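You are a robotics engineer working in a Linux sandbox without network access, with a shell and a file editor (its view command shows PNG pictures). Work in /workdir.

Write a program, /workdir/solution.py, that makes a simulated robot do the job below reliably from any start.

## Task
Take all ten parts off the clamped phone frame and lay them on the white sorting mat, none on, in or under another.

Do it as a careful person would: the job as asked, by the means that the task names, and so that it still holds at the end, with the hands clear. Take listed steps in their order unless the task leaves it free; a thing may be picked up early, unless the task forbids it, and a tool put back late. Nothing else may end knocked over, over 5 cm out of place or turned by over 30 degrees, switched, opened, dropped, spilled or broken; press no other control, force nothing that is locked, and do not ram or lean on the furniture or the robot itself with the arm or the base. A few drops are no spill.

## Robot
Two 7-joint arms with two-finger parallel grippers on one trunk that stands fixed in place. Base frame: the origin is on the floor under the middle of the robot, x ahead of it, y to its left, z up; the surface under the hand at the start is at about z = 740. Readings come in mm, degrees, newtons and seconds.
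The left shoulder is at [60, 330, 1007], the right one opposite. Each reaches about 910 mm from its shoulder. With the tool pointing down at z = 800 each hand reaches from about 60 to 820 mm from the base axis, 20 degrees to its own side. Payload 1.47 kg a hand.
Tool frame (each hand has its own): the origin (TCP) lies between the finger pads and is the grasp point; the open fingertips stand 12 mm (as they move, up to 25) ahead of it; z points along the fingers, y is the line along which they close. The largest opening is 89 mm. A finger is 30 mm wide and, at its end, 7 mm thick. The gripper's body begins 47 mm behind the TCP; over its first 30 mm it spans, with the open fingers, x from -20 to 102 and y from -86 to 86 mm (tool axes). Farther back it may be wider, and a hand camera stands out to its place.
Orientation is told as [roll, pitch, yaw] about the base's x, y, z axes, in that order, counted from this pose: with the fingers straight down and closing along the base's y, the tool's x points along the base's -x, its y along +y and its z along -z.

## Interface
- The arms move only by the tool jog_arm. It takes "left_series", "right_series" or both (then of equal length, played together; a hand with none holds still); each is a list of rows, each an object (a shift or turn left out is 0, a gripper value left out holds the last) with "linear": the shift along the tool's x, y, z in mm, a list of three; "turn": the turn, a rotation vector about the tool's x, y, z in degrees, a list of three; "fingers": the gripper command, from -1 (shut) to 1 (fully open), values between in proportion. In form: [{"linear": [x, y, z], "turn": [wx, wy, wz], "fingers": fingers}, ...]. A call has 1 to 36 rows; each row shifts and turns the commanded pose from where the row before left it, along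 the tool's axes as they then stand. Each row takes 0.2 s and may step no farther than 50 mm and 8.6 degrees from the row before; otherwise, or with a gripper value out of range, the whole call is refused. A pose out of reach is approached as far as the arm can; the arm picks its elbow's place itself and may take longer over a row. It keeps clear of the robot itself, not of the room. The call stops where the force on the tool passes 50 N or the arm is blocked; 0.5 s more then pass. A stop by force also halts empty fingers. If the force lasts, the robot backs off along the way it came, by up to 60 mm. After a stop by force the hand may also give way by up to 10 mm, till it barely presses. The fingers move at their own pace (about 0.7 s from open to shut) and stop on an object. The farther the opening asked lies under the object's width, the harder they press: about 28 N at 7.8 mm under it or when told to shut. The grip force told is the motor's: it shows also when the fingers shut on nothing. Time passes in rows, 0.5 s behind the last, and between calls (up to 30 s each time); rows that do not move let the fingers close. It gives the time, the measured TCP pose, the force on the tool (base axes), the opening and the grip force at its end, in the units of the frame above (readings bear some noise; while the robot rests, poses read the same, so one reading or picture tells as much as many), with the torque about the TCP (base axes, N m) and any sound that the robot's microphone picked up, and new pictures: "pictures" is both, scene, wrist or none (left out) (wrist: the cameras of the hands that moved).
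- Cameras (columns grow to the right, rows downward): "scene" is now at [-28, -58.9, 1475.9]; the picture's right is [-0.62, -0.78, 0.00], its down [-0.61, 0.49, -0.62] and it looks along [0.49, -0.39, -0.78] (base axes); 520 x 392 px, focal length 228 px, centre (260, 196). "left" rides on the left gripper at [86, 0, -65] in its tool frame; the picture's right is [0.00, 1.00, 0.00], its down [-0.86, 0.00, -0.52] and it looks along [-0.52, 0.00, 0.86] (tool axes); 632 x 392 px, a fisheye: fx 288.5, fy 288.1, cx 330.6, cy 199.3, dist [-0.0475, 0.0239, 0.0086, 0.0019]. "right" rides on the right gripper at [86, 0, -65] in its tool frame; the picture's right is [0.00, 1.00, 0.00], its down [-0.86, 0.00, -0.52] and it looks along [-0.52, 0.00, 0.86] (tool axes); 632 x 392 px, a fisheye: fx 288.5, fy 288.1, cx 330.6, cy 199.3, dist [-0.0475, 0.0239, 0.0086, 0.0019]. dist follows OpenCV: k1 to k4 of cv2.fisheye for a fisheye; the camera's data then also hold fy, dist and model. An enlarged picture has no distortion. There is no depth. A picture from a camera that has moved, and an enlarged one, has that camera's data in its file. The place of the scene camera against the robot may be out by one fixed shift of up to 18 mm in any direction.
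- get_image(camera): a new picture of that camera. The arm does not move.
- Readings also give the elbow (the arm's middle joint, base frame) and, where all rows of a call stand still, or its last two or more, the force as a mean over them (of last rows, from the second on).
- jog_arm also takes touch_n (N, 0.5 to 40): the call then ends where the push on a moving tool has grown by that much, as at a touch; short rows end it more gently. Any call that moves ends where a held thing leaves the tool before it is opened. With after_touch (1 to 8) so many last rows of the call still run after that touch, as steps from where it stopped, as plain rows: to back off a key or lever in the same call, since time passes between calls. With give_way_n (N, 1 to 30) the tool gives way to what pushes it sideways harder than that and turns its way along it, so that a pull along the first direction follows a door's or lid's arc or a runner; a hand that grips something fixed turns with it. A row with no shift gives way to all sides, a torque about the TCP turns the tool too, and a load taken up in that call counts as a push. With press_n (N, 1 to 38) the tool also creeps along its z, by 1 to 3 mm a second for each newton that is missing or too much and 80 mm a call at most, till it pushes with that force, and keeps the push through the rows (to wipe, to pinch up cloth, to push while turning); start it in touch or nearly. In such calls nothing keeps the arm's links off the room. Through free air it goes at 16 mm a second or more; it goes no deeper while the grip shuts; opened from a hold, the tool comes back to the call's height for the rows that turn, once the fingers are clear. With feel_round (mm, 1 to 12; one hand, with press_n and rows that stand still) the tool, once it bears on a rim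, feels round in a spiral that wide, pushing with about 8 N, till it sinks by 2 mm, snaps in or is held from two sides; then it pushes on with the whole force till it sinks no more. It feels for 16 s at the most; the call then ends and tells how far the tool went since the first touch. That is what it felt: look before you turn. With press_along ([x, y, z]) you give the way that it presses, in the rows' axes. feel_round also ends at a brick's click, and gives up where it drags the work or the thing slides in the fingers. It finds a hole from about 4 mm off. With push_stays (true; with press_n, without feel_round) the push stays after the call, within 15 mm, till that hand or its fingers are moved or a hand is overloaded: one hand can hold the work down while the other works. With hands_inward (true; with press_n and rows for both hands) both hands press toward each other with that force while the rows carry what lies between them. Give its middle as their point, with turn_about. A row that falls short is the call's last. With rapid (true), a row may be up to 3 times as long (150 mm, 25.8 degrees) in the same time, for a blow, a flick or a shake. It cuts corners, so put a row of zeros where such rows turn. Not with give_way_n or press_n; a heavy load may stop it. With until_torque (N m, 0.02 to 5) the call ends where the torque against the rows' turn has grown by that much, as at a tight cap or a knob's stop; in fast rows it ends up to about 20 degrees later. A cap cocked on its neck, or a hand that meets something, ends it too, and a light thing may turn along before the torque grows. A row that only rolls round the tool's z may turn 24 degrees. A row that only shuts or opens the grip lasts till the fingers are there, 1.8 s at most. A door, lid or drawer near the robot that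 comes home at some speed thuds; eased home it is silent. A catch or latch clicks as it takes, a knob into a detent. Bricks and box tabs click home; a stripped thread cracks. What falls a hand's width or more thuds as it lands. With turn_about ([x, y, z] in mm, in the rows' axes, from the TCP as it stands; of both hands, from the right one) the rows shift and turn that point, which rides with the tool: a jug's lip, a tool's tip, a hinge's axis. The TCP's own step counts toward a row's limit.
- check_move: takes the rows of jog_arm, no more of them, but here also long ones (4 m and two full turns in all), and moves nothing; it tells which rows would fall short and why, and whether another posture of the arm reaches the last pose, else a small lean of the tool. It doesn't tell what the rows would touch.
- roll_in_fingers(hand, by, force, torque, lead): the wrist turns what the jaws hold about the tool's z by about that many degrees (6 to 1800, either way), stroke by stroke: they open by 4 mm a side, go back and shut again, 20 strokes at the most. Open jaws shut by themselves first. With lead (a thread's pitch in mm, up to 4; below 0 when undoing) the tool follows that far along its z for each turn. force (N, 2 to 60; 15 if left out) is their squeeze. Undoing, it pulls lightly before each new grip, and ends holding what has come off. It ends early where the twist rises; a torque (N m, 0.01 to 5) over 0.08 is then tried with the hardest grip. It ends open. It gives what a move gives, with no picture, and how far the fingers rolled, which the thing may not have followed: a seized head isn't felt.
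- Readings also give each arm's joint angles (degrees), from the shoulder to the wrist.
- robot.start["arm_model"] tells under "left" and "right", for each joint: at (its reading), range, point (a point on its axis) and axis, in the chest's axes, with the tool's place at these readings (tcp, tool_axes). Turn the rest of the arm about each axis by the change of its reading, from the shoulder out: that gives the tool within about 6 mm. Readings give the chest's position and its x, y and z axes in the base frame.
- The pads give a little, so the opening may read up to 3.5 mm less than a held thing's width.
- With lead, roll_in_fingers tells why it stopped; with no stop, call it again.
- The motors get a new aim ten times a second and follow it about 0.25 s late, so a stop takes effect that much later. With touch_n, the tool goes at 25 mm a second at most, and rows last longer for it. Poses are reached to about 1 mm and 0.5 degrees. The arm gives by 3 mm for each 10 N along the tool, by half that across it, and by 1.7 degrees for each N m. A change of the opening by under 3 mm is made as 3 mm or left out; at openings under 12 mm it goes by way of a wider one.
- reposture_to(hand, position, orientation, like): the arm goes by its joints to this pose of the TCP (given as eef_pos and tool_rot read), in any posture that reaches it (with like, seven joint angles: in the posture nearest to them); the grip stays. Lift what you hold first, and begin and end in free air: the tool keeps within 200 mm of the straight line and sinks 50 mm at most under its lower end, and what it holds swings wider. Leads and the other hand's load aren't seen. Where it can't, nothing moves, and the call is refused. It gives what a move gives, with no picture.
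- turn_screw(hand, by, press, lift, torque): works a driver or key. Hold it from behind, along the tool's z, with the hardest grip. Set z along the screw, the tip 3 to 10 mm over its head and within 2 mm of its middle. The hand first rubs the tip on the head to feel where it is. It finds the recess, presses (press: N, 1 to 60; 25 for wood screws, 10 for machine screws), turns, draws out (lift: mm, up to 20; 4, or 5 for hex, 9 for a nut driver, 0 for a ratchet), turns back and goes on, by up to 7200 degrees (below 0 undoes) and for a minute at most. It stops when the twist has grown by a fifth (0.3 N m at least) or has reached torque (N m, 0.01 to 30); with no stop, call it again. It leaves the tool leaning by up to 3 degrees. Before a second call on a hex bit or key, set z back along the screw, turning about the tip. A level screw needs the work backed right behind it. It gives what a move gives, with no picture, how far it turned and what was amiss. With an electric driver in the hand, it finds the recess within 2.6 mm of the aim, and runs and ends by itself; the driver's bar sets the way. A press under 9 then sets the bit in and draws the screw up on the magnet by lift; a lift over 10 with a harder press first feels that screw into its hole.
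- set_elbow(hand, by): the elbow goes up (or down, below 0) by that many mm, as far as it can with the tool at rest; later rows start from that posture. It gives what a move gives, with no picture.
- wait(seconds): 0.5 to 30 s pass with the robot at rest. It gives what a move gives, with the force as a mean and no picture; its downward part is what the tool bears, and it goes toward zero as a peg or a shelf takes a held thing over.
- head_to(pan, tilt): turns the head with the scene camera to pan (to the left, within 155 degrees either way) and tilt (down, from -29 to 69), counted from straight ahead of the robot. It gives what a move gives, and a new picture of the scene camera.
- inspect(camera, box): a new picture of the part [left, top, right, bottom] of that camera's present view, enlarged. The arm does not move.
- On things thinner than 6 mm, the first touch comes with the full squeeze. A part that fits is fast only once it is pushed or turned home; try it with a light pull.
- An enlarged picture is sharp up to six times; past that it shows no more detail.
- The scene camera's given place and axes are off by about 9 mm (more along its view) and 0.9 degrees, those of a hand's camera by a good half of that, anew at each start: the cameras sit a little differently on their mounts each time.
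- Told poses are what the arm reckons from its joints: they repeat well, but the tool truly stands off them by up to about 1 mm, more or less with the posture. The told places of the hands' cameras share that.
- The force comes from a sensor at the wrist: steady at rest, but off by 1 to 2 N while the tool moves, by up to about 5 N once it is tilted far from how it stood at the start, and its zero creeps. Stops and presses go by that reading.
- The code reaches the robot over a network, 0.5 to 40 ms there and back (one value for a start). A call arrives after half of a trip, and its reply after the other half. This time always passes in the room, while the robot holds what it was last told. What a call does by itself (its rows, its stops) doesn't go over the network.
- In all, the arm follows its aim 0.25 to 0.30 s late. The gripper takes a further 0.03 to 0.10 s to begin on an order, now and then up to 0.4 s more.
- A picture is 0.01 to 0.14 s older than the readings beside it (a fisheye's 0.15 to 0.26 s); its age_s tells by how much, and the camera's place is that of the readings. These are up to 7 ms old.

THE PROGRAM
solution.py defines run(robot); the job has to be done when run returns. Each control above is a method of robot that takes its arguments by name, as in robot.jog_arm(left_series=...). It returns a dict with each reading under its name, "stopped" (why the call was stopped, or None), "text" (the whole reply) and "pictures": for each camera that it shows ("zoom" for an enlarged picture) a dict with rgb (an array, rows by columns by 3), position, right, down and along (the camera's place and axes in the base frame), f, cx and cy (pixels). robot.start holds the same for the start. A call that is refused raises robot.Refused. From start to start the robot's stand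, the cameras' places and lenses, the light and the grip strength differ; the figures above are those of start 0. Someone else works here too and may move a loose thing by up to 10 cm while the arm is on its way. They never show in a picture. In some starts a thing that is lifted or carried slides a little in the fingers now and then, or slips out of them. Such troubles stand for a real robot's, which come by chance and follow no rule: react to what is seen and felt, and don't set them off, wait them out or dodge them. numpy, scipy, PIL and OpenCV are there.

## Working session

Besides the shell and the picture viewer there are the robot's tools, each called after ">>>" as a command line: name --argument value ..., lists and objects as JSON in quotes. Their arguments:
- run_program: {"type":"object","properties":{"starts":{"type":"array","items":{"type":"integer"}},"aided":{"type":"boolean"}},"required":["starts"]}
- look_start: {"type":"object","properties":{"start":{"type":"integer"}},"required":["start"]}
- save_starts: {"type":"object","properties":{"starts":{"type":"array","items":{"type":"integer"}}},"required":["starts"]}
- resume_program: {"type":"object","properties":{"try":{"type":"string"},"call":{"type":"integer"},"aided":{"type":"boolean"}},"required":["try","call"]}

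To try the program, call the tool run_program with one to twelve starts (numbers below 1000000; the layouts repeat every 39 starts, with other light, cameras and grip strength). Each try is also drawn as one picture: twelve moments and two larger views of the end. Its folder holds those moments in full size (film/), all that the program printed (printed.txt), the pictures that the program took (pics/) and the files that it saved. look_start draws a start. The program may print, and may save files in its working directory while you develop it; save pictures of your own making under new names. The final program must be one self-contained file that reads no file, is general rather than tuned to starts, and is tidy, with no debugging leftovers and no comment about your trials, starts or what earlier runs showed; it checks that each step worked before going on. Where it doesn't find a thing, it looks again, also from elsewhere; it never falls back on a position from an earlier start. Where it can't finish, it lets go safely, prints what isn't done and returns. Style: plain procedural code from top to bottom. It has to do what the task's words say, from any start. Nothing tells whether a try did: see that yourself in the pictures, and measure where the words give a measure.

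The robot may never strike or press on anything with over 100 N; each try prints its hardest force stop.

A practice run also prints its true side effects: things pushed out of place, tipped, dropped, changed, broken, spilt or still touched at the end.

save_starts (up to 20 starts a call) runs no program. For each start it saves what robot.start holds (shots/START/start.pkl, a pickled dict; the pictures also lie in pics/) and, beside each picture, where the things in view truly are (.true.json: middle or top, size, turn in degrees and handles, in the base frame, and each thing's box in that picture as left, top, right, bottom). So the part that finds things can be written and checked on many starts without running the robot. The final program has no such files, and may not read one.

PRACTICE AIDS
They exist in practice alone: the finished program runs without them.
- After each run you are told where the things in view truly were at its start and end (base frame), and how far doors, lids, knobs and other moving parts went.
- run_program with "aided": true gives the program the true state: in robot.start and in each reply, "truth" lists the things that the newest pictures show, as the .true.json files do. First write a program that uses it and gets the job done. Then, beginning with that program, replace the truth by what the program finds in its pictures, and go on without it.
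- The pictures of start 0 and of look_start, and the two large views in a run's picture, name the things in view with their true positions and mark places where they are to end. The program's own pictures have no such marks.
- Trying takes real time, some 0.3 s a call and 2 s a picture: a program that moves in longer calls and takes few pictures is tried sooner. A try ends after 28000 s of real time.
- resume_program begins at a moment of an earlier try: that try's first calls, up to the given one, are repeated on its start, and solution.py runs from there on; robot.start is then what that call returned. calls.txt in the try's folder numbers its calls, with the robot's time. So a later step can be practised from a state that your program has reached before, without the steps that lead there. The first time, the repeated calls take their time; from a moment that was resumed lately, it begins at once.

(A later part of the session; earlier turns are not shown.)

View /workdir/v/m1.png

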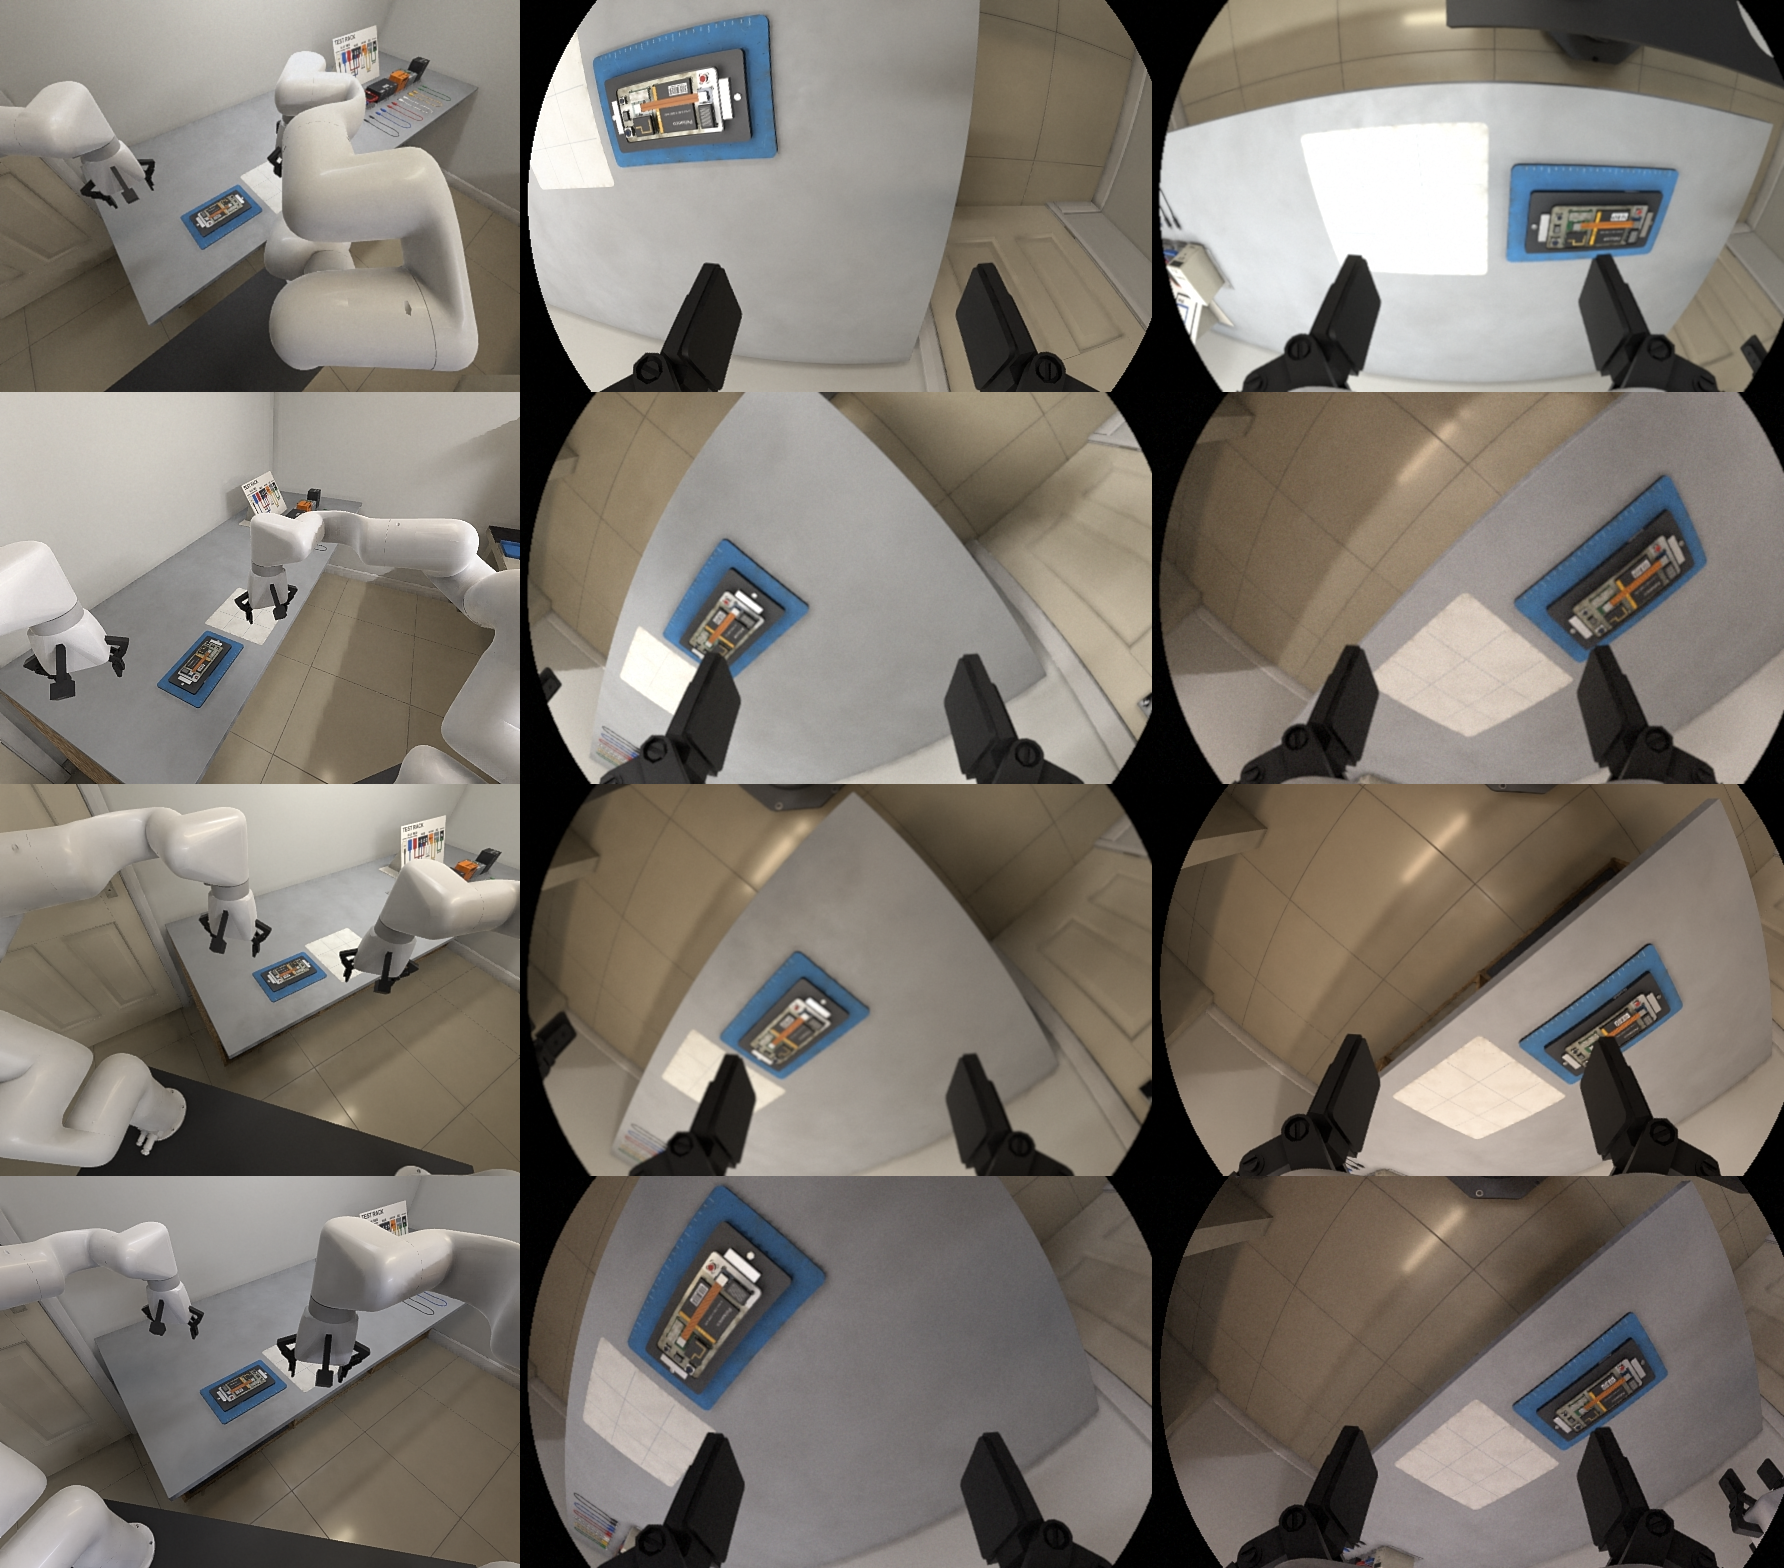

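```bash
cd /workdir; cat > lib0.py <<'E'
import numpy as np, cv2, pickle, time
from scipy.spatial.transform import Rotation as Rot
DOWN=np.diag([-1.,1.,-1.])
S={}
def rz(a): return Rot.from_euler('z',a,degrees=True).as_matrix()
def ry(a): return Rot.from_euler('y',a,degrees=True).as_matrix()
def rx(a): return Rot.from_euler('x',a,degrees=True).as_matrix()
def pose(r,h='right'):
    return np.array(r[h+'_eef_pos'],float), Rot.from_euler('xyz',r[h+'_tool_rot'],degrees=True).as_matrix()@DOWN
def rows_to(p0,R0,p1,R1,step=45,turn=8,fingers=None,nmin=1):
    rv=Rot.from_matrix(R0.T@R1).as_rotvec(degrees=True)
    n=int(max(nmin,np.ceil(np.linalg.norm(p1-p0)/step),np.ceil(np.linalg.norm(rv)/turn)))
    rows=[];R=R0
    for i in range(n):
        row={'linear':(R.T@(p1-p0)/n).tolist(),'turn':(rv/n).tolist()}
        if fingers is not None: row['fingers']=float(fingers)
        rows.append(row); R=R@Rot.from_rotvec(rv/n,degrees=True).as_matrix()
    return rows
def move(robot,p,R,h='right',fingers=None,step=45,**kw):
    p0,R0=pose(S['r'],h)
    rows=rows_to(p0,R0,np.array(p,float),R,fingers=fingers,step=step)
    while rows:
        S['r']=robot.jog_arm(**{h+'_series':rows[:36]},**kw); rows=rows[36:]
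    q,Q=pose(S['r'],h)
    print('move',np.round(p,1),'err',np.round(q-p,2),np.round(Rot.from_matrix(Q@R.T).as_rotvec(degrees=True),2),S['r']['stopped'],S['r'][h+'_force'],S['r'][h+'_width'],S['r'][h+'_joint angles'])
    return S['r']
def truth(r,name):
    for t in r['truth']:
        if t['name']==name: return t
E
cat > body.py <<'E'
def run(robot):
    S['r']=robot.start
    print(type(robot.start['truth']), robot.start['truth'])
    f=truth(robot.start,'clamped phone frame')
    c=np.array(f['centre']); yaw=f['yaw']+90
    out=[]
    F=rz(yaw)
    # camera straight above
    R=F@ry(31.2)@DOWN
    cam=np.array([86,0,-65.])
    print((R@np.array([-0.52,0,0.86])))
    for h in [230,170]:
        r=move(robot,np.array([c[0],c[1],765+h])-R@cam,R,pictures='wrist')
        print(r['text'])
        out.append(r)
    for box in [[200,110,460,290],[200,140,330,260],[270,140,400,260],[330,140,460,260]]:
        r=robot.inspect(camera='right',box=box); out.append(r)
        print(r['text']); print({k:(v if k!='rgb' else v.shape) for k,v in r['pictures']['zoom'].items()})
    R=F@DOWN
    r=move(robot,np.array([c[0],c[1],800]),R,pictures='both'); out.append(r)
    r=robot.inspect(camera='right',box=[150,40,510,330]); out.append(r)
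    pickle.dump(out,open('out.pkl','wb'))
E
cat lib0.py body.py > solution.py
```

```text
(no output)
```

>>> run_program --starts '[0]' --aided true

```text
start 0: the program ran to its end; ended at 5 s after 8 calls; force stops 0; side effects: none; picture: runs/003_start0/film.png
truly, at the start (base frame, mm): white sorting mat top [414.0, -550.0, 740.0], turned 90.0 degrees; blue charging board middle [436.0, -188.0, 764.0], turned -90.0 degrees; vibration motor middle [402.0, -188.0, 764.0], turned -90.0 degrees; green main board middle [429.0, -286.0, 764.0], turned -90.0 degrees; earpiece middle [429.0, -317.0, 764.0], turned -90.0 degrees; small camera module middle [408.0, -317.0, 765.0], turned -90.0 degrees; large camera module middle [451.0, -317.0, 765.0], turned -90.0 degrees; black pouch battery middle [429.0, -233.0, 764.0], turned -90.0 degrees; orange ribbon connector middle [422.0, -239.0, 768.0], turned -90.0 degrees; loudspeaker module middle [445.0, -188.0, 768.0], turned -90.0 degrees; antenna cover middle [446.0, -286.0, 768.0], turned -90.0 degrees; clamped phone frame middle [429.0, -250.0, 755.0], turned -90.0 degrees; blue work board middle [424.0, -250.0, 743.0], turned -90.0 degrees
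truly, at the end (base frame, mm): white sorting mat top [414.0, -550.0, 740.0], turned 90.0 degrees; blue charging board middle [436.0, -188.0, 764.0], turned -90.0 degrees; vibration motor middle [402.0, -188.0, 764.0], turned -90.0 degrees; green main board middle [429.0, -286.0, 764.0], turned -90.0 degrees; earpiece middle [429.0, -317.0, 764.0], turned -90.0 degrees; small camera module middle [408.0, -317.0, 765.0], turned -90.0 degrees; large camera module middle [451.0, -317.0, 765.0], turned -90.0 degrees; black pouch battery middle [429.0, -233.0, 764.0], turned -90.0 degrees; orange ribbon connector middle [422.0, -239.0, 768.0], turned -90.0 degrees; loudspeaker module middle [445.0, -188.0, 768.0], turned -90.0 degrees; antenna cover middle [446.0, -286.0, 768.0], turned -90.0 degrees; clamped phone frame middle [429.0, -250.0, 755.0], turned -90.0 degrees; blue work board middle [424.0, -250.0, 743.0], turned -90.0 degrees
lbow: [195.8, -191.9, 1233.1]
right joints allow a turn about the tool's z of: [30.0, -360.0]
chest position: [0.1, -0.0, 1007.2]
chest axes: [[1.0, 0.0, 0.0], [0.0, 1.0, 0.0], [0.0, 0.0, 1.0]]
head pan, tilt: [-38.5, 51.6]
move [ 468.9 -250.   834.9] err [ 0.01 -0.3  -0.55] [-0.09  0.2   0.05] None [0.1, 0.4, 0.0] 88.9 [-123.2, -40.2, 121.9, 104.9, 30.8, 88.4, 164.8]
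t: 3.4
left_eef_pos: [462.1, -30.3, 998.2]
left_tool_rot: [0.0, 0.0, 0.0]
left_force: [0.4, -0.2, -0.1]
left_wrist_torque: [0.03, 0.03, 0.0]
left_width: 88.9
left_grip_force: 0.0
left_joint angles: [30.4, 12.7, 12.9, 96.3, -3.0, 71.3, -136.0]
left_elbow: [153.1, 262.0, 1282.0]
right_eef_pos: [468.9, -250.3, 834.3]
right_tool_rot: [-0.1, 31.4, 0.0]
right_force: [0.1, 0.4, 0.0]
right_wrist_torque: [-0.08, 0.03, 0.04]
right_width: 88.9
right_grip_force: 0.0
right_joint angles: [-123.2, -40.2, 121.9, 104.9, 30.8, 88.4, 164.8]
right_elbow: [212.0, -178.1, 1212.9]
right joints allow a turn about the tool's z of: [20.0, -360.0]
chest position: [0.2, 0.1, 1007.2]
chest axes: [[1.0, 0.0, -0.0002], [0.0, 1.0, 0.0], [0.0002, 0.0, 1.0]]
head pan, tilt: [-38.5, 51.6]
2.15 times; it has an f, cx and cy of its own
{'position': array([ 428.7, -250.2,  935.8]), 'right': array([-3.3e-03,  1.0e+00, -5.0e-04]), 'down': array([ 1.    ,  0.0033, -0.0041]), 'along': array([-4.1e-03, -7.0e-04, -1.0e+00]), 'f': 619.6, 'cx': 317.5, 'cy': 313.9, 'age_s': 0.193, 'rgb': (632, 632, 3)}
4.40 times; it has an f, cx and cy of its own
{'position': array([ 428.6, -250. ,  935.9]), 'right': array([-3.5e-03,  1.0e+00, -6.0e-04]), 'down': array([ 1.    ,  0.0035, -0.0038]), 'along': array([-3.8e-03, -7.0e-04, -1.0e+00]), 'f': 1268.4, 'cx': 634.7, 'cy': 312.4, 'age_s': 0.21, 'rgb': (632, 632, 3)}
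4.68 times; it has an f, cx and cy of its own
{'position': array([ 428.5, -249.9,  935.9]), 'right': array([-3.8e-03,  1.0e+00, -6.0e-04]), 'down': array([ 1.    ,  0.0038, -0.0033]), 'along': array([-3.3e-03, -7.0e-04, -1.0e+00]), 'f': 1350.2, 'cx': 293.7, 'cy': 312.2, 'age_s': 0.183, 'rgb': (632, 632, 3)}
4.40 times; it has an f, cx and cy of its own
{'position': array([ 428.6, -249.8,  935.9]), 'right': array([-4.e-03,  1.e+00, -4.e-04]), 'down': array([ 1.    ,  0.004 , -0.0031]), 'along': array([-3.1e-03, -6.0e-04, -1.0e+00]), 'f': 1269.5, 'cx': 2.7, 'cy': 312.4, 'age_s': 0.18, 'rgb': (632, 632, 3)}
move [ 429. -250.  800.] err [-0.9  0.7  1.1] [ 0.2 -0.3 -0.1] None [0.1, 0.3, 0.0] 88.9 [-78.0, -29.2, 93.4, 145.0, 46.1, 42.8, 158.8]
```

```bash
cd /workdir; ls -R runs/003_start0 | head -60; cat runs/003_start0/calls.txt; head -c 3000 runs/003_start0/printed.txt
```

```text
runs/003_start0:
calls.txt
film
film.png
out.pkl
pics
printed.txt
solution.py

runs/003_start0/film:
00_0s.png
01_0s.png
02_0s.png
03_5s.png
04_5s.png
05_5s.png
06_5s.png
07_5s.png
08_5s.png
09_5s.png
10_5s.png
11_5s.png

runs/003_start0/pics:
000_left.json
000_left.png
000_right.json
000_right.png
000_scene.json
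000_scene.png
001_right.json
001_right.png
002_right.json
002_right.png
003_zoom.json
003_zoom.png
004_zoom.json
004_zoom.png
005_zoom.json
005_zoom.png
006_zoom.json
006_zoom.png
007_right.json
007_right.png
007_scene.json
007_scene.png
008_zoom.json
008_zoom.png
1 2.4 s jog_arm
2 3.4 s jog_arm
3 3.5 s inspect
4 3.5 s inspect
5 3.5 s inspect
6 3.6 s inspect
7 5.0 s jog_arm
8 5.0 s inspect
<class 'list'> [{'name': 'white sorting mat', 'top': [414.0, -550.0, 740.0], 'size': [270.0, 260.0], 'yaw': 90.0}, {'name': 'blue charging board', 'centre': [436.0, -188.0, 764.0], 'size': [18.0, 46.0, 3.0], 'yaw': -90.0, 'tilt': 0, 'foot_top_z': [763.0, 766.0]}, {'name': 'vibration motor', 'centre': [402.0, -188.0, 764.0], 'size': [10.0, 10.0, 4.0], 'yaw': -90.0, 'tilt': 0, 'foot_top_z': [762.0, 766.0]}, {'name': 'green main board', 'centre': [429.0, -286.0, 764.0], 'size': [34.0, 60.0, 3.0], 'yaw': -90.0, 'tilt': 0, 'foot_top_z': [763.0, 766.0]}, {'name': 'earpiece', 'centre': [429.0, -317.0, 764.0], 'size': [9.0, 13.0, 5.0], 'yaw': -90.0, 'tilt': 0, 'foot_top_z': [762.0, 766.0]}, {'name': 'small camera module', 'centre': [408.0, -317.0, 765.0], 'size': [9.0, 9.0, 6.0], 'yaw': -90.0, 'tilt': 0, 'foot_top_z': [762.0, 768.0]}, {'name': 'large camera module', 'centre': [451.0, -317.0, 765.0], 'size': [13.0, 13.0, 8.0], 'yaw': -90.0, 'tilt': 0, 'foot_top_z': [762.0, 769.0]}, {'name': 'black pouch battery', 'centre': [429.0, -233.0, 764.0], 'size': [56.0, 62.0, 5.0], 'yaw': -90.0, 'tilt': 0, 'foot_top_z': [762.0, 767.0]}, {'name': 'orange ribbon connector', 'centre': [422.0, -239.0, 768.0], 'size': [111.0, 11.0, 3.0], 'yaw': -90.0, 'tilt': 0, 'foot_top_z': [766.0, 769.0]}, {'name': 'loudspeaker module', 'centre': [445.0, -188.0, 768.0], 'size': [17.0, 28.0, 5.0], 'yaw': -90.0, 'tilt': 0,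 'foot_top_z': [766.0, 771.0]}, {'name': 'antenna cover', 'centre': [446.0, -286.0, 768.0], 'size': [32.0, 26.0, 4.0], 'yaw': -90.0, 'tilt': 0, 'foot_top_z': [766.0, 770.0]}, {'name': 'clamped phone frame', 'centre': [429.0, -250.0, 755.0], 'size': [216.0, 108.0, 18.0], 'yaw': -90.0, 'tilt': 0, 'foot_top_z': [746.0, 764.0]}, {'name': 'blue work board', 'centre': [424.0, -250.0, 743.0], 'size': [270.0, 170.0, 6.0], 'yaw': -90.0, 'tilt': 0, 'foot_top_z': [740.0, 746.0]}]
[-7.13812777e-04  0.00000000e+00 -1.00498731e+00]
move [ 468.9 -250.   894.9] err [ 0.11 -0.8  -0.35] [-0.09 -0.1   0.05] None [-0.2, 0.0, 0.5] 88.9 [-120.6, -35.1, 117.6, 101.8, 26.8, 94.9, 166.9]
t: 2.4
left_eef_pos: [461.8, -30.4, 998.2]
left_tool_rot: [0.0, 0.0, 0.0]
left_force: [-0.2, -0.2, 0.3]
left_wrist_torque: [0.03, -0.04, 0.0]
left_width: 88.9
left_grip_force: 0.0
left_joint angles: [30.4, 12.7, 12.9, 96.4, -3.0, 71.2, -136.0]
left_elbow: [153.1, 262.0, 1282.0]
right_eef_pos: [469.0, -250.8, 894.5]
right_tool_rot: [-0.1, 31.1, 0.0]
right_force: [-0.2, 0.0, 0.5]
right_wrist_torque: [0.0, -0.05, 0.02]
right_width: 88.9
right_grip_force: 0.1
right_joint angles: [-120.6, -35.1, 117.6, 101.8, 26.8, 94.9, 166.9]
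right_elbow: [195.8, -191.9, 1233.1]
right joints allow a turn about the tool's z of: [30.0, -360.0]
chest position: [0.1, -0.0, 1007.2]
chest axes: [[1.0, 0.0, 0.0], [0.0, 1.0, 0.0], [0.0, 0.0, 1.0]]
head pan, tilt: [-38.5, 51.6]
move [ 468.9 -250.   834.9] err [ 0.01 -0.3  -0.55] [-0.09  0.2   0.05] None [0.1, 0.4, 0.0] 88.9 [-123.2, -40.2, 121.9, 104.9, 30.8, 88.4, 164.8]
t: 3.4
left_ee
```

View /workdir/runs/003_start0/pics/003_zoom.png

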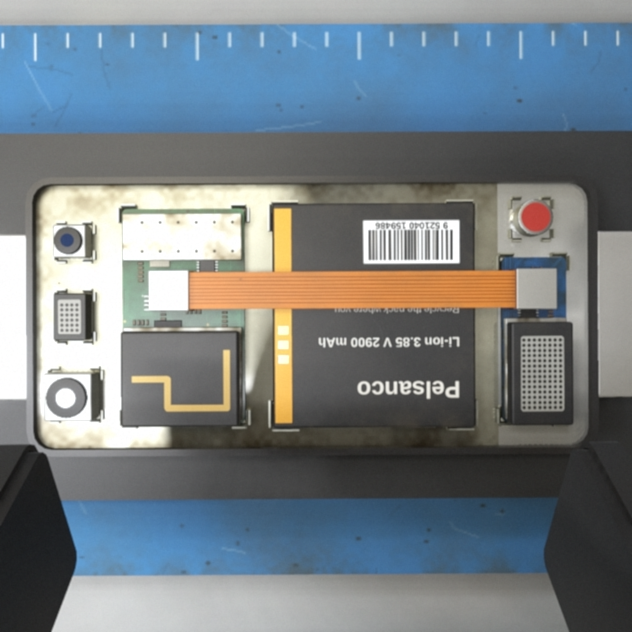

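```bash
cd /workdir; python3 -c "
import cv2,numpy as np
p='runs/003_start0/pics/'
cv2.imwrite('v/a.png',np.hstack([cv2.imread(p+f'00{i}_zoom.png') for i in (4,5,6)]))
cv2.imwrite('v/b.png',np.hstack([cv2.imread(p+f) for f in ('002_right.png','007_right.png','007_scene.png')]))
"
```

```text
(no output)
```

View /workdir/v/a.png

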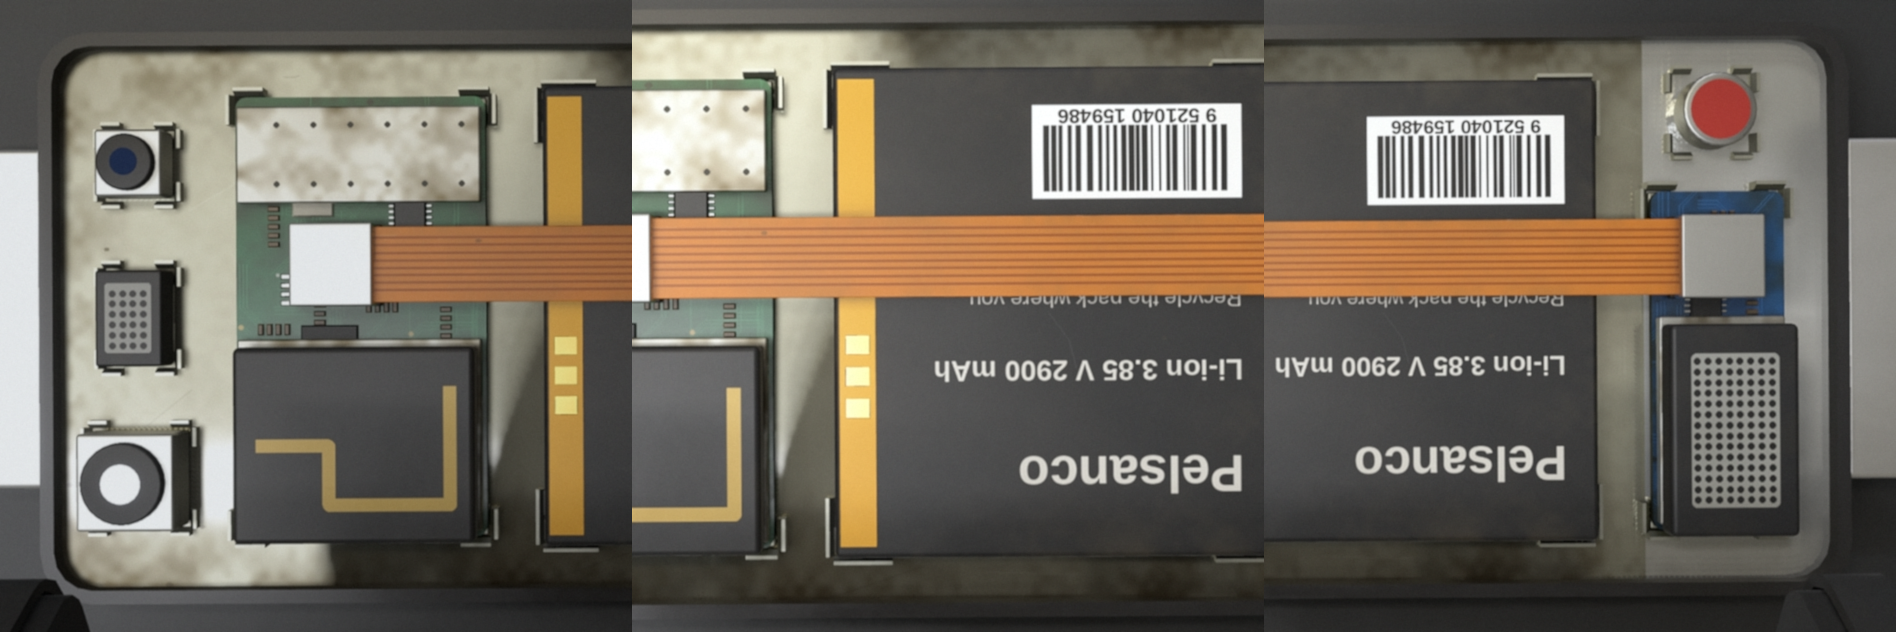

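View /workdir/v/b.png

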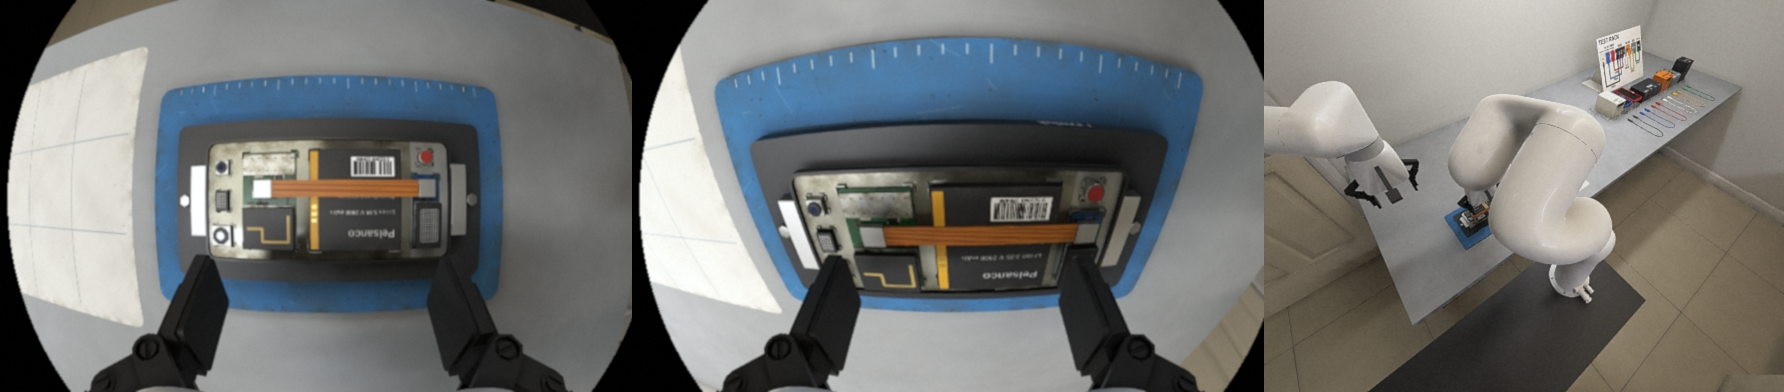

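View /workdir/runs/003_start0/film.png

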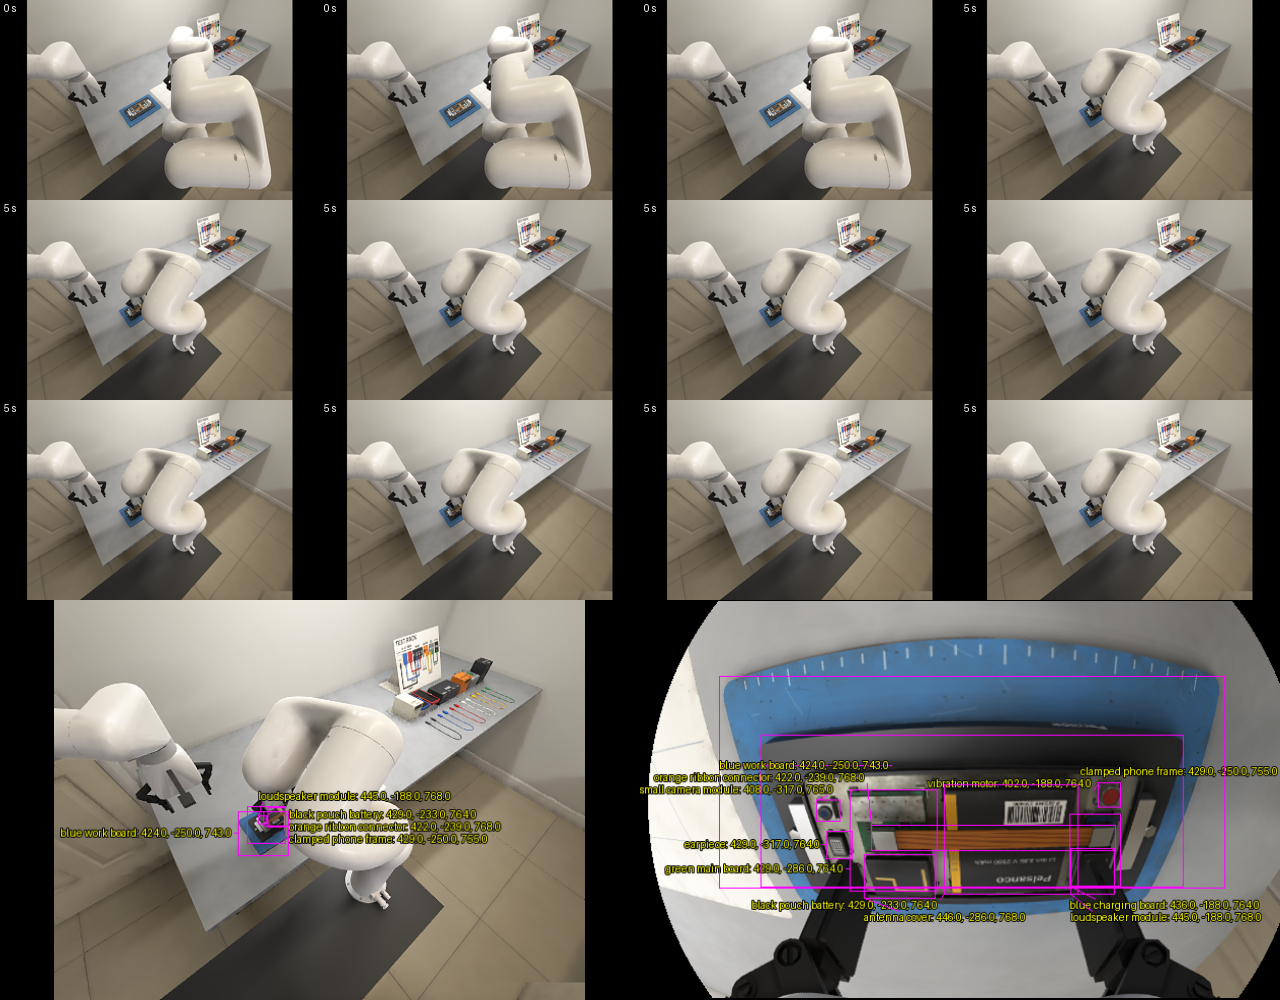

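```bash
cd /workdir; cat > body.py <<'E'
def proj(p,X):
    d=X-p['position']; c=np.array([d@p['right'],d@p['down'],d@p['along']])
    r=np.hypot(c[0],c[1]); th=np.arctan2(r,c[2]); k=p['dist']
    td=th*(1+k[0]*th**2+k[1]*th**4+k[2]*th**6+k[3]*th**8)
    return np.array([p['cx']+p['f']*td*c[0]/r,p['cy']+p['fy']*td*c[1]/r])
def run(robot):
    S['r']=robot.start
    f=truth(robot.start,'clamped phone frame')
    c=np.array(f['centre']); yaw=f['yaw']+90
    out=[]
    cam=np.array([86,0,-65.])
    move(robot,S['r']['left_eef_pos']+np.array([0,300,0]),DOWN,h='left')
    for yw,tgts in [(0,[(67,0),(36,0),(-62,0)]),(80,[(67,20),(67,0),(67,-20)]),(-80,[(-62,-20),(-62,15)])]:
        F=rz(yw)
        R=F@ry(-28)@DOWN
        t0=np.mean(tgts,axis=0)
        T=np.array([c[0]+t0[1],c[1]-t0[0],765.])
        p0,_=pose(S['r'])
        move(robot,p0+[0,0,40],pose(S['r'])[1])
        P=T+F@np.array([-150,0,62])-R@cam
        move(robot,P+[0,0,40],R)
        r=move(robot,P,R,pictures='wrist'); out.append(r)
        pic=r['pictures']['right']
        for t in tgts:
            q=proj(pic,np.array([c[0]+t[1],c[1]-t[0],765.]))
            r=robot.inspect(camera='right',box=[int(q[0]-50),int(q[1]-50),int(q[0]+50),int(q[1]+50)]); out.append(r)
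    pickle.dump(out,open('out.pkl','wb'))
    # finger length against opening
    move(robot,pose(S['r'])[0]+[0,0,60],pose(S['r'])[1])
    P=np.array([420,-520,790.])
    move(robot,P+[0,0,60],DOWN)
    for fg in [1,0.75,0.5,0.25,0,-0.25,-0.5,-0.75,-1]:
        move(robot,[420,-520,775],DOWN,fingers=fg)
        S['r']=robot.jog_arm(right_series=[{'fingers':fg}]*4)
        r=S['r']=robot.jog_arm(right_series=[{'linear':[0,0,1]}]*30,touch_n=3)
        print('touch',fg,r['right_width'],r['right_eef_pos'],r['right_force'],r['stopped'],r['t'])
        r=S['r']=robot.wait(seconds=0.5)
        print('   ',r['right_eef_pos'],r['right_force'],r['right_tool_rot'])
    print(r['text'])
    move(robot,[420,-520,790],DOWN)
    r=robot.check_move(right_series=[{'linear':[-10,0,0]}]*36)
    print(r)
E
cat lib0.py body.py > solution.py
```

```text
(no output)
```

>>> run_program --starts '[0]' --aided true

```text
start 0: the program ran to its end; ended at 86 s after 58 calls; force stops 0; side effects: none; picture: runs/004_start0/film.png
truly, at the start (base frame, mm): white sorting mat top [414.0, -550.0, 740.0], turned 90.0 degrees; blue charging board middle [436.0, -188.0, 764.0], turned -90.0 degrees; vibration motor middle [402.0, -188.0, 764.0], turned -90.0 degrees; green main board middle [429.0, -286.0, 764.0], turned -90.0 degrees; earpiece middle [429.0, -317.0, 764.0], turned -90.0 degrees; small camera module middle [408.0, -317.0, 765.0], turned -90.0 degrees; large camera module middle [451.0, -317.0, 765.0], turned -90.0 degrees; black pouch battery middle [429.0, -233.0, 764.0], turned -90.0 degrees; orange ribbon connector middle [422.0, -239.0, 768.0], turned -90.0 degrees; loudspeaker module middle [445.0, -188.0, 768.0], turned -90.0 degrees; antenna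 cover middle [446.0, -286.0, 768.0], turned -90.0 degrees; clamped phone frame middle [429.0, -250.0, 755.0], turned -90.0 degrees; blue work board middle [424.0, -250.0, 743.0], turned -90.0 degrees
truly, at the end (base frame, mm): white sorting mat top [414.0, -550.0, 740.0], turned 90.0 degrees; blue charging board middle [436.0, -188.0, 764.0], turned -90.0 degrees; vibration motor middle [402.0, -188.0, 764.0], turned -90.0 degrees; green main board middle [429.0, -286.0, 764.0], turned -90.0 degrees; earpiece middle [429.0, -317.0, 764.0], turned -90.0 degrees; small camera module middle [408.0, -317.0, 765.0], turned -90.0 degrees; large camera module middle [451.0, -317.0, 765.0], turned -90.0 degrees; black pouch battery middle [429.0, -233.0, 764.0], turned -90.0 degrees; orange ribbon connector middle [422.0, -239.0, 768.0], turned -90.0 degrees; loudspeaker module middle [445.0, -188.0, 768.0], turned -90.0 degrees; antenna cover middle [446.0, -286.0, 768.0], turned -90.0 degrees; clamped phone frame middle [429.0, -250.0, 755.0], turned -90.0 degrees; blue work board middle [424.0, -250.0, 743.0], turned -90.0 degrees
ext': 'right hand would fall short: row 19, 20, 21, 22, 23, 24, 25, 26, 27, 28, 29, 30, 31, 32, 33, 34, 35, 36 (row 19: the arm is stretched; short by 9.0 mm and 0.0 degrees; no clear posture reaches the last pose from here; it does with the tool turned by [0.0, -30.0, 0.0] degrees about the base axes)', 'right hand would fall short': 'row 19, 20, 21, 22, 23, 24, 25, 26, 27, 28, 29, 30, 31, 32, 33, 34, 35, 36 (row 19: the arm is stretched; short by 9.0 mm and 0.0 degrees; no clear posture reaches the last pose from here; it does with the tool turned by [0.0, -30.0, 0.0] degrees about the base axes)', 'truth': [{'name': 'white sorting mat',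 'top': [414.0, -550.0, 740.0], 'size': [270.0, 260.0], 'yaw': 90.0}, {'name': 'blue charging board', 'centre': [436.0, -188.0, 764.0], 'size': [18.0, 46.0, 3.0], 'yaw': -90.0, 'tilt': 0, 'foot_top_z': [763.0, 766.0]}, {'name': 'vibration motor', 'centre': [402.0, -188.0, 764.0], 'size': [10.0, 10.0, 4.0], 'yaw': -90.0, 'tilt': 0, 'foot_top_z': [762.0, 766.0]}, {'name': 'green main board', 'centre': [429.0, -286.0, 764.0], 'size': [34.0, 60.0, 3.0], 'yaw': -90.0, 'tilt': 0, 'foot_top_z': [763.0, 766.0]}, {'name': 'earpiece', 'centre': [429.0, -317.0, 764.0], 'size': [9.0, 13.0, 5.0], 'yaw': -90.0, 'tilt': 0, 'foot_top_z': [762.0, 766.0]}, {'name': 'small camera module', 'centre': [408.0, -317.0, 765.0], 'size': [9.0, 9.0, 6.0], 'yaw': -90.0, 'tilt': 0, 'foot_top_z': [762.0, 768.0]}, {'name': 'large camera module', 'centre': [451.0, -317.0, 765.0], 'size': [13.0, 13.0, 8.0], 'yaw': -90.0, 'tilt': 0, 'foot_top_z': [762.0, 769.0]}, {'name': 'black pouch battery', 'centre': [429.0, -233.0, 764.0], 'size': [56.0, 62.0, 5.0], 'yaw': -90.0, 'tilt': 0, 'foot_top_z': [762.0, 767.0]}, {'name': 'orange ribbon connector', 'centre': [422.0, -239.0, 768.0], 'size': [111.0, 11.0, 3.0], 'yaw': -90.0, 'tilt': 0, 'foot_top_z': [766.0, 769.0]}, {'name': 'loudspeaker module', 'centre': [445.0, -188.0, 768.0], 'size': [17.0, 28.0, 5.0], 'yaw': -90.0, 'tilt': 0, 'foot_top_z': [766.0, 771.0]}, {'name': 'antenna cover', 'centre': [446.0, -286.0, 768.0], 'size': [32.0, 26.0, 4.0], 'yaw': -90.0, 'tilt': 0, 'foot_top_z': [766.0, 770.0]}, {'name': 'clamped phone frame', 'centre': [429.0, -250.0, 755.0], 'size': [216.0, 108.0, 18.0], 'yaw': -90.0, 'tilt': 0, 'foot_top_z': [746.0, 764.0]}, {'name': 'blue work board', 'centre': [424.0, -250.0, 743.0], 'size': [270.0, 170.0, 6.0], 'yaw': -90.0, 'tilt':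 0, 'foot_top_z': [740.0, 746.0]}], 'pictures': {}}
```

```bash
cd /workdir; grep -v "^{" runs/004_start0/printed.txt | cut -c1-220 | grep -v "^move \[ 420 -520  775" | head -60; ls runs/004_start0/pics | grep png; python3 -c "
import cv2,numpy as np,glob
z=[cv2.imread(f) for f in sorted(glob.glob('runs/004_start0/pics/*zoom.png'))]
z=[cv2.resize(a,(632,632)) for a in z]
z.append(np.zeros_like(z[0]))
cv2.imwrite('v/a.png',np.vstack([np.hstack([a[150:480] for a in z[i:i+3]]) for i in (0,3,6)]))
"
```

```text
move [462.  269.9 998.3] err [ 0.3  0.3 -0.2] [-0.2  0.   0. ] None [-0.1, -0.1, 0.3] 88.9 [13.0, -13.2, -4.2, 125.7, -0.9, 67.4, -170.8]
move [ 274.  -424.1 1055. ] err [-0.6  0.4 -0.4] [ 0.  -0.1 -0. ] None [0.0, -0.2, 0.2] 88.9 [-53.3, -53.0, 17.9, 141.1, 14.1, 90.5, 137.7]
move [ 385.4 -263.7  850. ] err [-0.25  0.07  0.82] [ 0.   0.4 -0.1] None [0.3, -0.4, -0.4] 88.9 [-9.9, -29.8, 40.6, 174.0, 45.5, 7.1, 166.8]
move [ 385.4 -263.7  810. ] err [ 0.45 -0.03 -0.68] [ 0.09 -0.    0.05] None [0.4, -0.4, -0.2] 88.9 [4.6, -9.6, 27.2, 173.9, 47.8, -13.8, 163.2]
move [ 385.9 -263.7  849.3] err [ 0.3 -0.5  0.2] [ 0.  -0.5  0.2] None [0.0, -0.3, -0.7] 88.9 [72.0, -15.3, -35.6, 159.1, 107.9, -26.0, 100.0]
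move [ 421.4 -359.9  850. ] err [-0.84  0.59  0.42] [-0.02  0.45  0.03] None [0.5, 0.3, -0.1] 88.9 [98.9, -79.3, -81.6, 122.1, 121.8, -69.9, -41.0]
move [ 421.4 -359.9  810. ] err [ 0.36 -0.11 -0.78] [ 0.17 -0.21  0.01] None [0.4, 0.2, -0.1] 88.9 [98.6, -82.2, -86.3, 123.8, 116.6, -66.7, -41.5]
move [ 421.8 -360.   849.2] err [ 0.6 -0.2  0.9] [-0.23 -0.14 -0.09] None [0.3, 0.3, -0.3] 88.9 [98.6, -79.8, -81.2, 122.5, 121.0, -69.7, -40.8]
move [ 418.9 -145.1  850. ] err [-0.64  1.01 -0.68] [-0.07 -0.19 -0.21] None [0.4, -0.6, 0.1] 88.9 [59.0, 38.5, -23.1, 94.6, 168.6, -63.7, 125.5]
move [ 418.9 -145.1  810. ] err [ 0.66 -1.49  0.12] [0.15 0.3  0.26] None [-0.1, -0.5, 0.1] 88.9 [53.3, 41.1, -14.8, 95.7, 163.9, -60.0, 130.4]
move [ 419.6 -146.6  870.1] err [-1.   0.7  0.3] [ 0.21 -0.05  0.15] None [0.1, -0.4, 0.1] 88.9 [51.0, 34.5, -11.8, 94.8, 161.6, -66.9, 129.6]
move [ 420. -520.  850.] err [-0.3  0.9  2. ] [-0.4 -0.1 -0.1] None [0.6, 0.4, -0.1] 88.9 [-37.2, 24.2, 12.7, 105.3, 173.0, -51.0, -21.1]
touch 1 88.9 [419.4, -521.1, 752.8] [-0.2, 0.1, 0.6] stopped in row 24 (right hand): the force on the tool changed by as much as was asked; the commanded pose now lies on the row's line, as far along as the tool got 29.4
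    [419.5, -521.2, 752.8] [-0.1, -0.1, 0.5] [0.3, 0.0, -0.3]
touch 0.75 78.1 [419.8, -519.2, 756.8] [-0.1, -0.4, 1.4] stopped in row 20 (right hand): the force on the tool changed by as much as was asked; the commanded pose now lies on the row's line, as far along as the tool got 
    [419.8, -519.2, 756.8] [0.1, -0.6, 1.3] [-0.1, 0.2, 0.2]
touch 0.5 67.1 [419.6, -520.3, 759.9] [-0.2, -0.2, 0.7] stopped in row 18 (right hand): the force on the tool changed by as much as was asked; the commanded pose now lies on the row's line, as far along as the tool got 4
    [419.7, -520.3, 759.9] [-0.1, -0.2, 0.5] [-0.1, 0.2, -0.2]
touch 0.25 56.1 [419.8, -520.2, 762.5] [0.1, -0.4, 0.7] stopped in row 15 (right hand): the force on the tool changed by as much as was asked; the commanded pose now lies on the row's line, as far along as the tool got 5
    [419.9, -520.1, 762.5] [0.2, -0.4, 0.4] [0.2, -0.3, 0.3]
touch 0 44.0 [419.7, -520.2, 764.1] [-0.1, -0.3, 0.4] stopped in row 13 (right hand): the force on the tool changed by as much as was asked; the commanded pose now lies on the row's line, as far along as the tool got 58.
    [419.8, -520.2, 764.1] [0.0, -0.1, 0.3] [-0.2, 0.1, -0.2]
touch -0.25 33.2 [420.3, -519.9, 765.1] [0.1, -0.4, 0.4] stopped in row 12 (right hand): the force on the tool changed by as much as was asked; the commanded pose now lies on the row's line, as far along as the tool got 
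    [420.5, -519.9, 765.1] [0.2, -0.3, 0.3] [-0.2, 0.1, -0.2]
touch -0.5 22.0 [419.8, -520.1, 765.7] [0.0, -0.4, 0.5] stopped in row 12 (right hand): the force on the tool changed by as much as was asked; the commanded pose now lies on the row's line, as far along as the tool got 7
    [419.8, -520.1, 765.8] [-0.2, -0.4, 0.5] [0.1, -0.2, 0.3]
touch -0.75 11.2 [420.0, -519.8, 765.8] [0.0, 0.0, 0.4] stopped in row 12 (right hand): the force on the tool changed by as much as was asked; the commanded pose now lies on the row's line, as far along as the tool got 7
    [420.0, -519.8, 765.8] [-0.2, 0.0, 0.3] [0.1, -0.2, -0.2]
touch -1 0.0 [420.4, -519.7, 764.9] [0.0, -0.3, 0.1] stopped in row 12 (right hand): the force on the tool changed by as much as was asked; the commanded pose now lies on the row's line, as far along as the tool got 83.8
    [420.5, -519.8, 764.9] [0.0, -0.3, 0.1] [-0.2, 0.2, 0.3]
t: 84.8
left_eef_pos: [462.1, 270.0, 998.2]
left_tool_rot: [0.0, 0.0, 0.1]
left_force: [-0.2, 0.1, 0.0]
left_mean force: [0.02, -0.08, 0.02]
left_wrist_torque: [-0.01, -0.04, 0.0]
left_width: 88.9
left_grip_force: 0.1
left_joint angles: [13.0, -13.2, -4.2, 125.7, -1.0, 67.5, -170.6]
left_elbow: [45.0, 337.1, 1304.0]
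right_eef_pos: [420.5, -519.8, 764.9]
right_tool_rot: [-0.2, 0.2, 0.3]
right_force: [0.0, -0.3, 0.1]
right_mean force: [-0.04, -0.27, 0.22]
right_wrist_torque: [0.05, 0.01, 0.0]
right_width: 0.0
right_grip_force: 21.9
right_joint angles: [-47.7, 35.7, 28.5, 108.2, 155.1, -42.3, -5.3]
right_elbow: [219.0, -467.0, 1218.0]
chest position: [-0.0, 0.1, 1007.2]
chest axes: [[1.0, 0.0, 0.0], [0.0, 1.0, 0.0], [0.0, 0.0, 1.0]]
head pan, tilt: [-38.5, 51.6]
move [ 420 -520  790] err [-0.9  0.2  0. ] [ 0.1 -0.1 -0.2] None [0.1, -0.5, 0.1] 0.0 [-50.0, 32.9, 30.5, 108.1, 157.3, -44.9, -7.0]
000_left.png
000_right.png
000_scene.png
005_right.png
006_zoom.png
007_zoom.png
008_zoom.png
012_right.png
013_zoom.png
014_zoom.png
015_zoom.png
019_right.png
020_zoom.png
021_zoom.png
```

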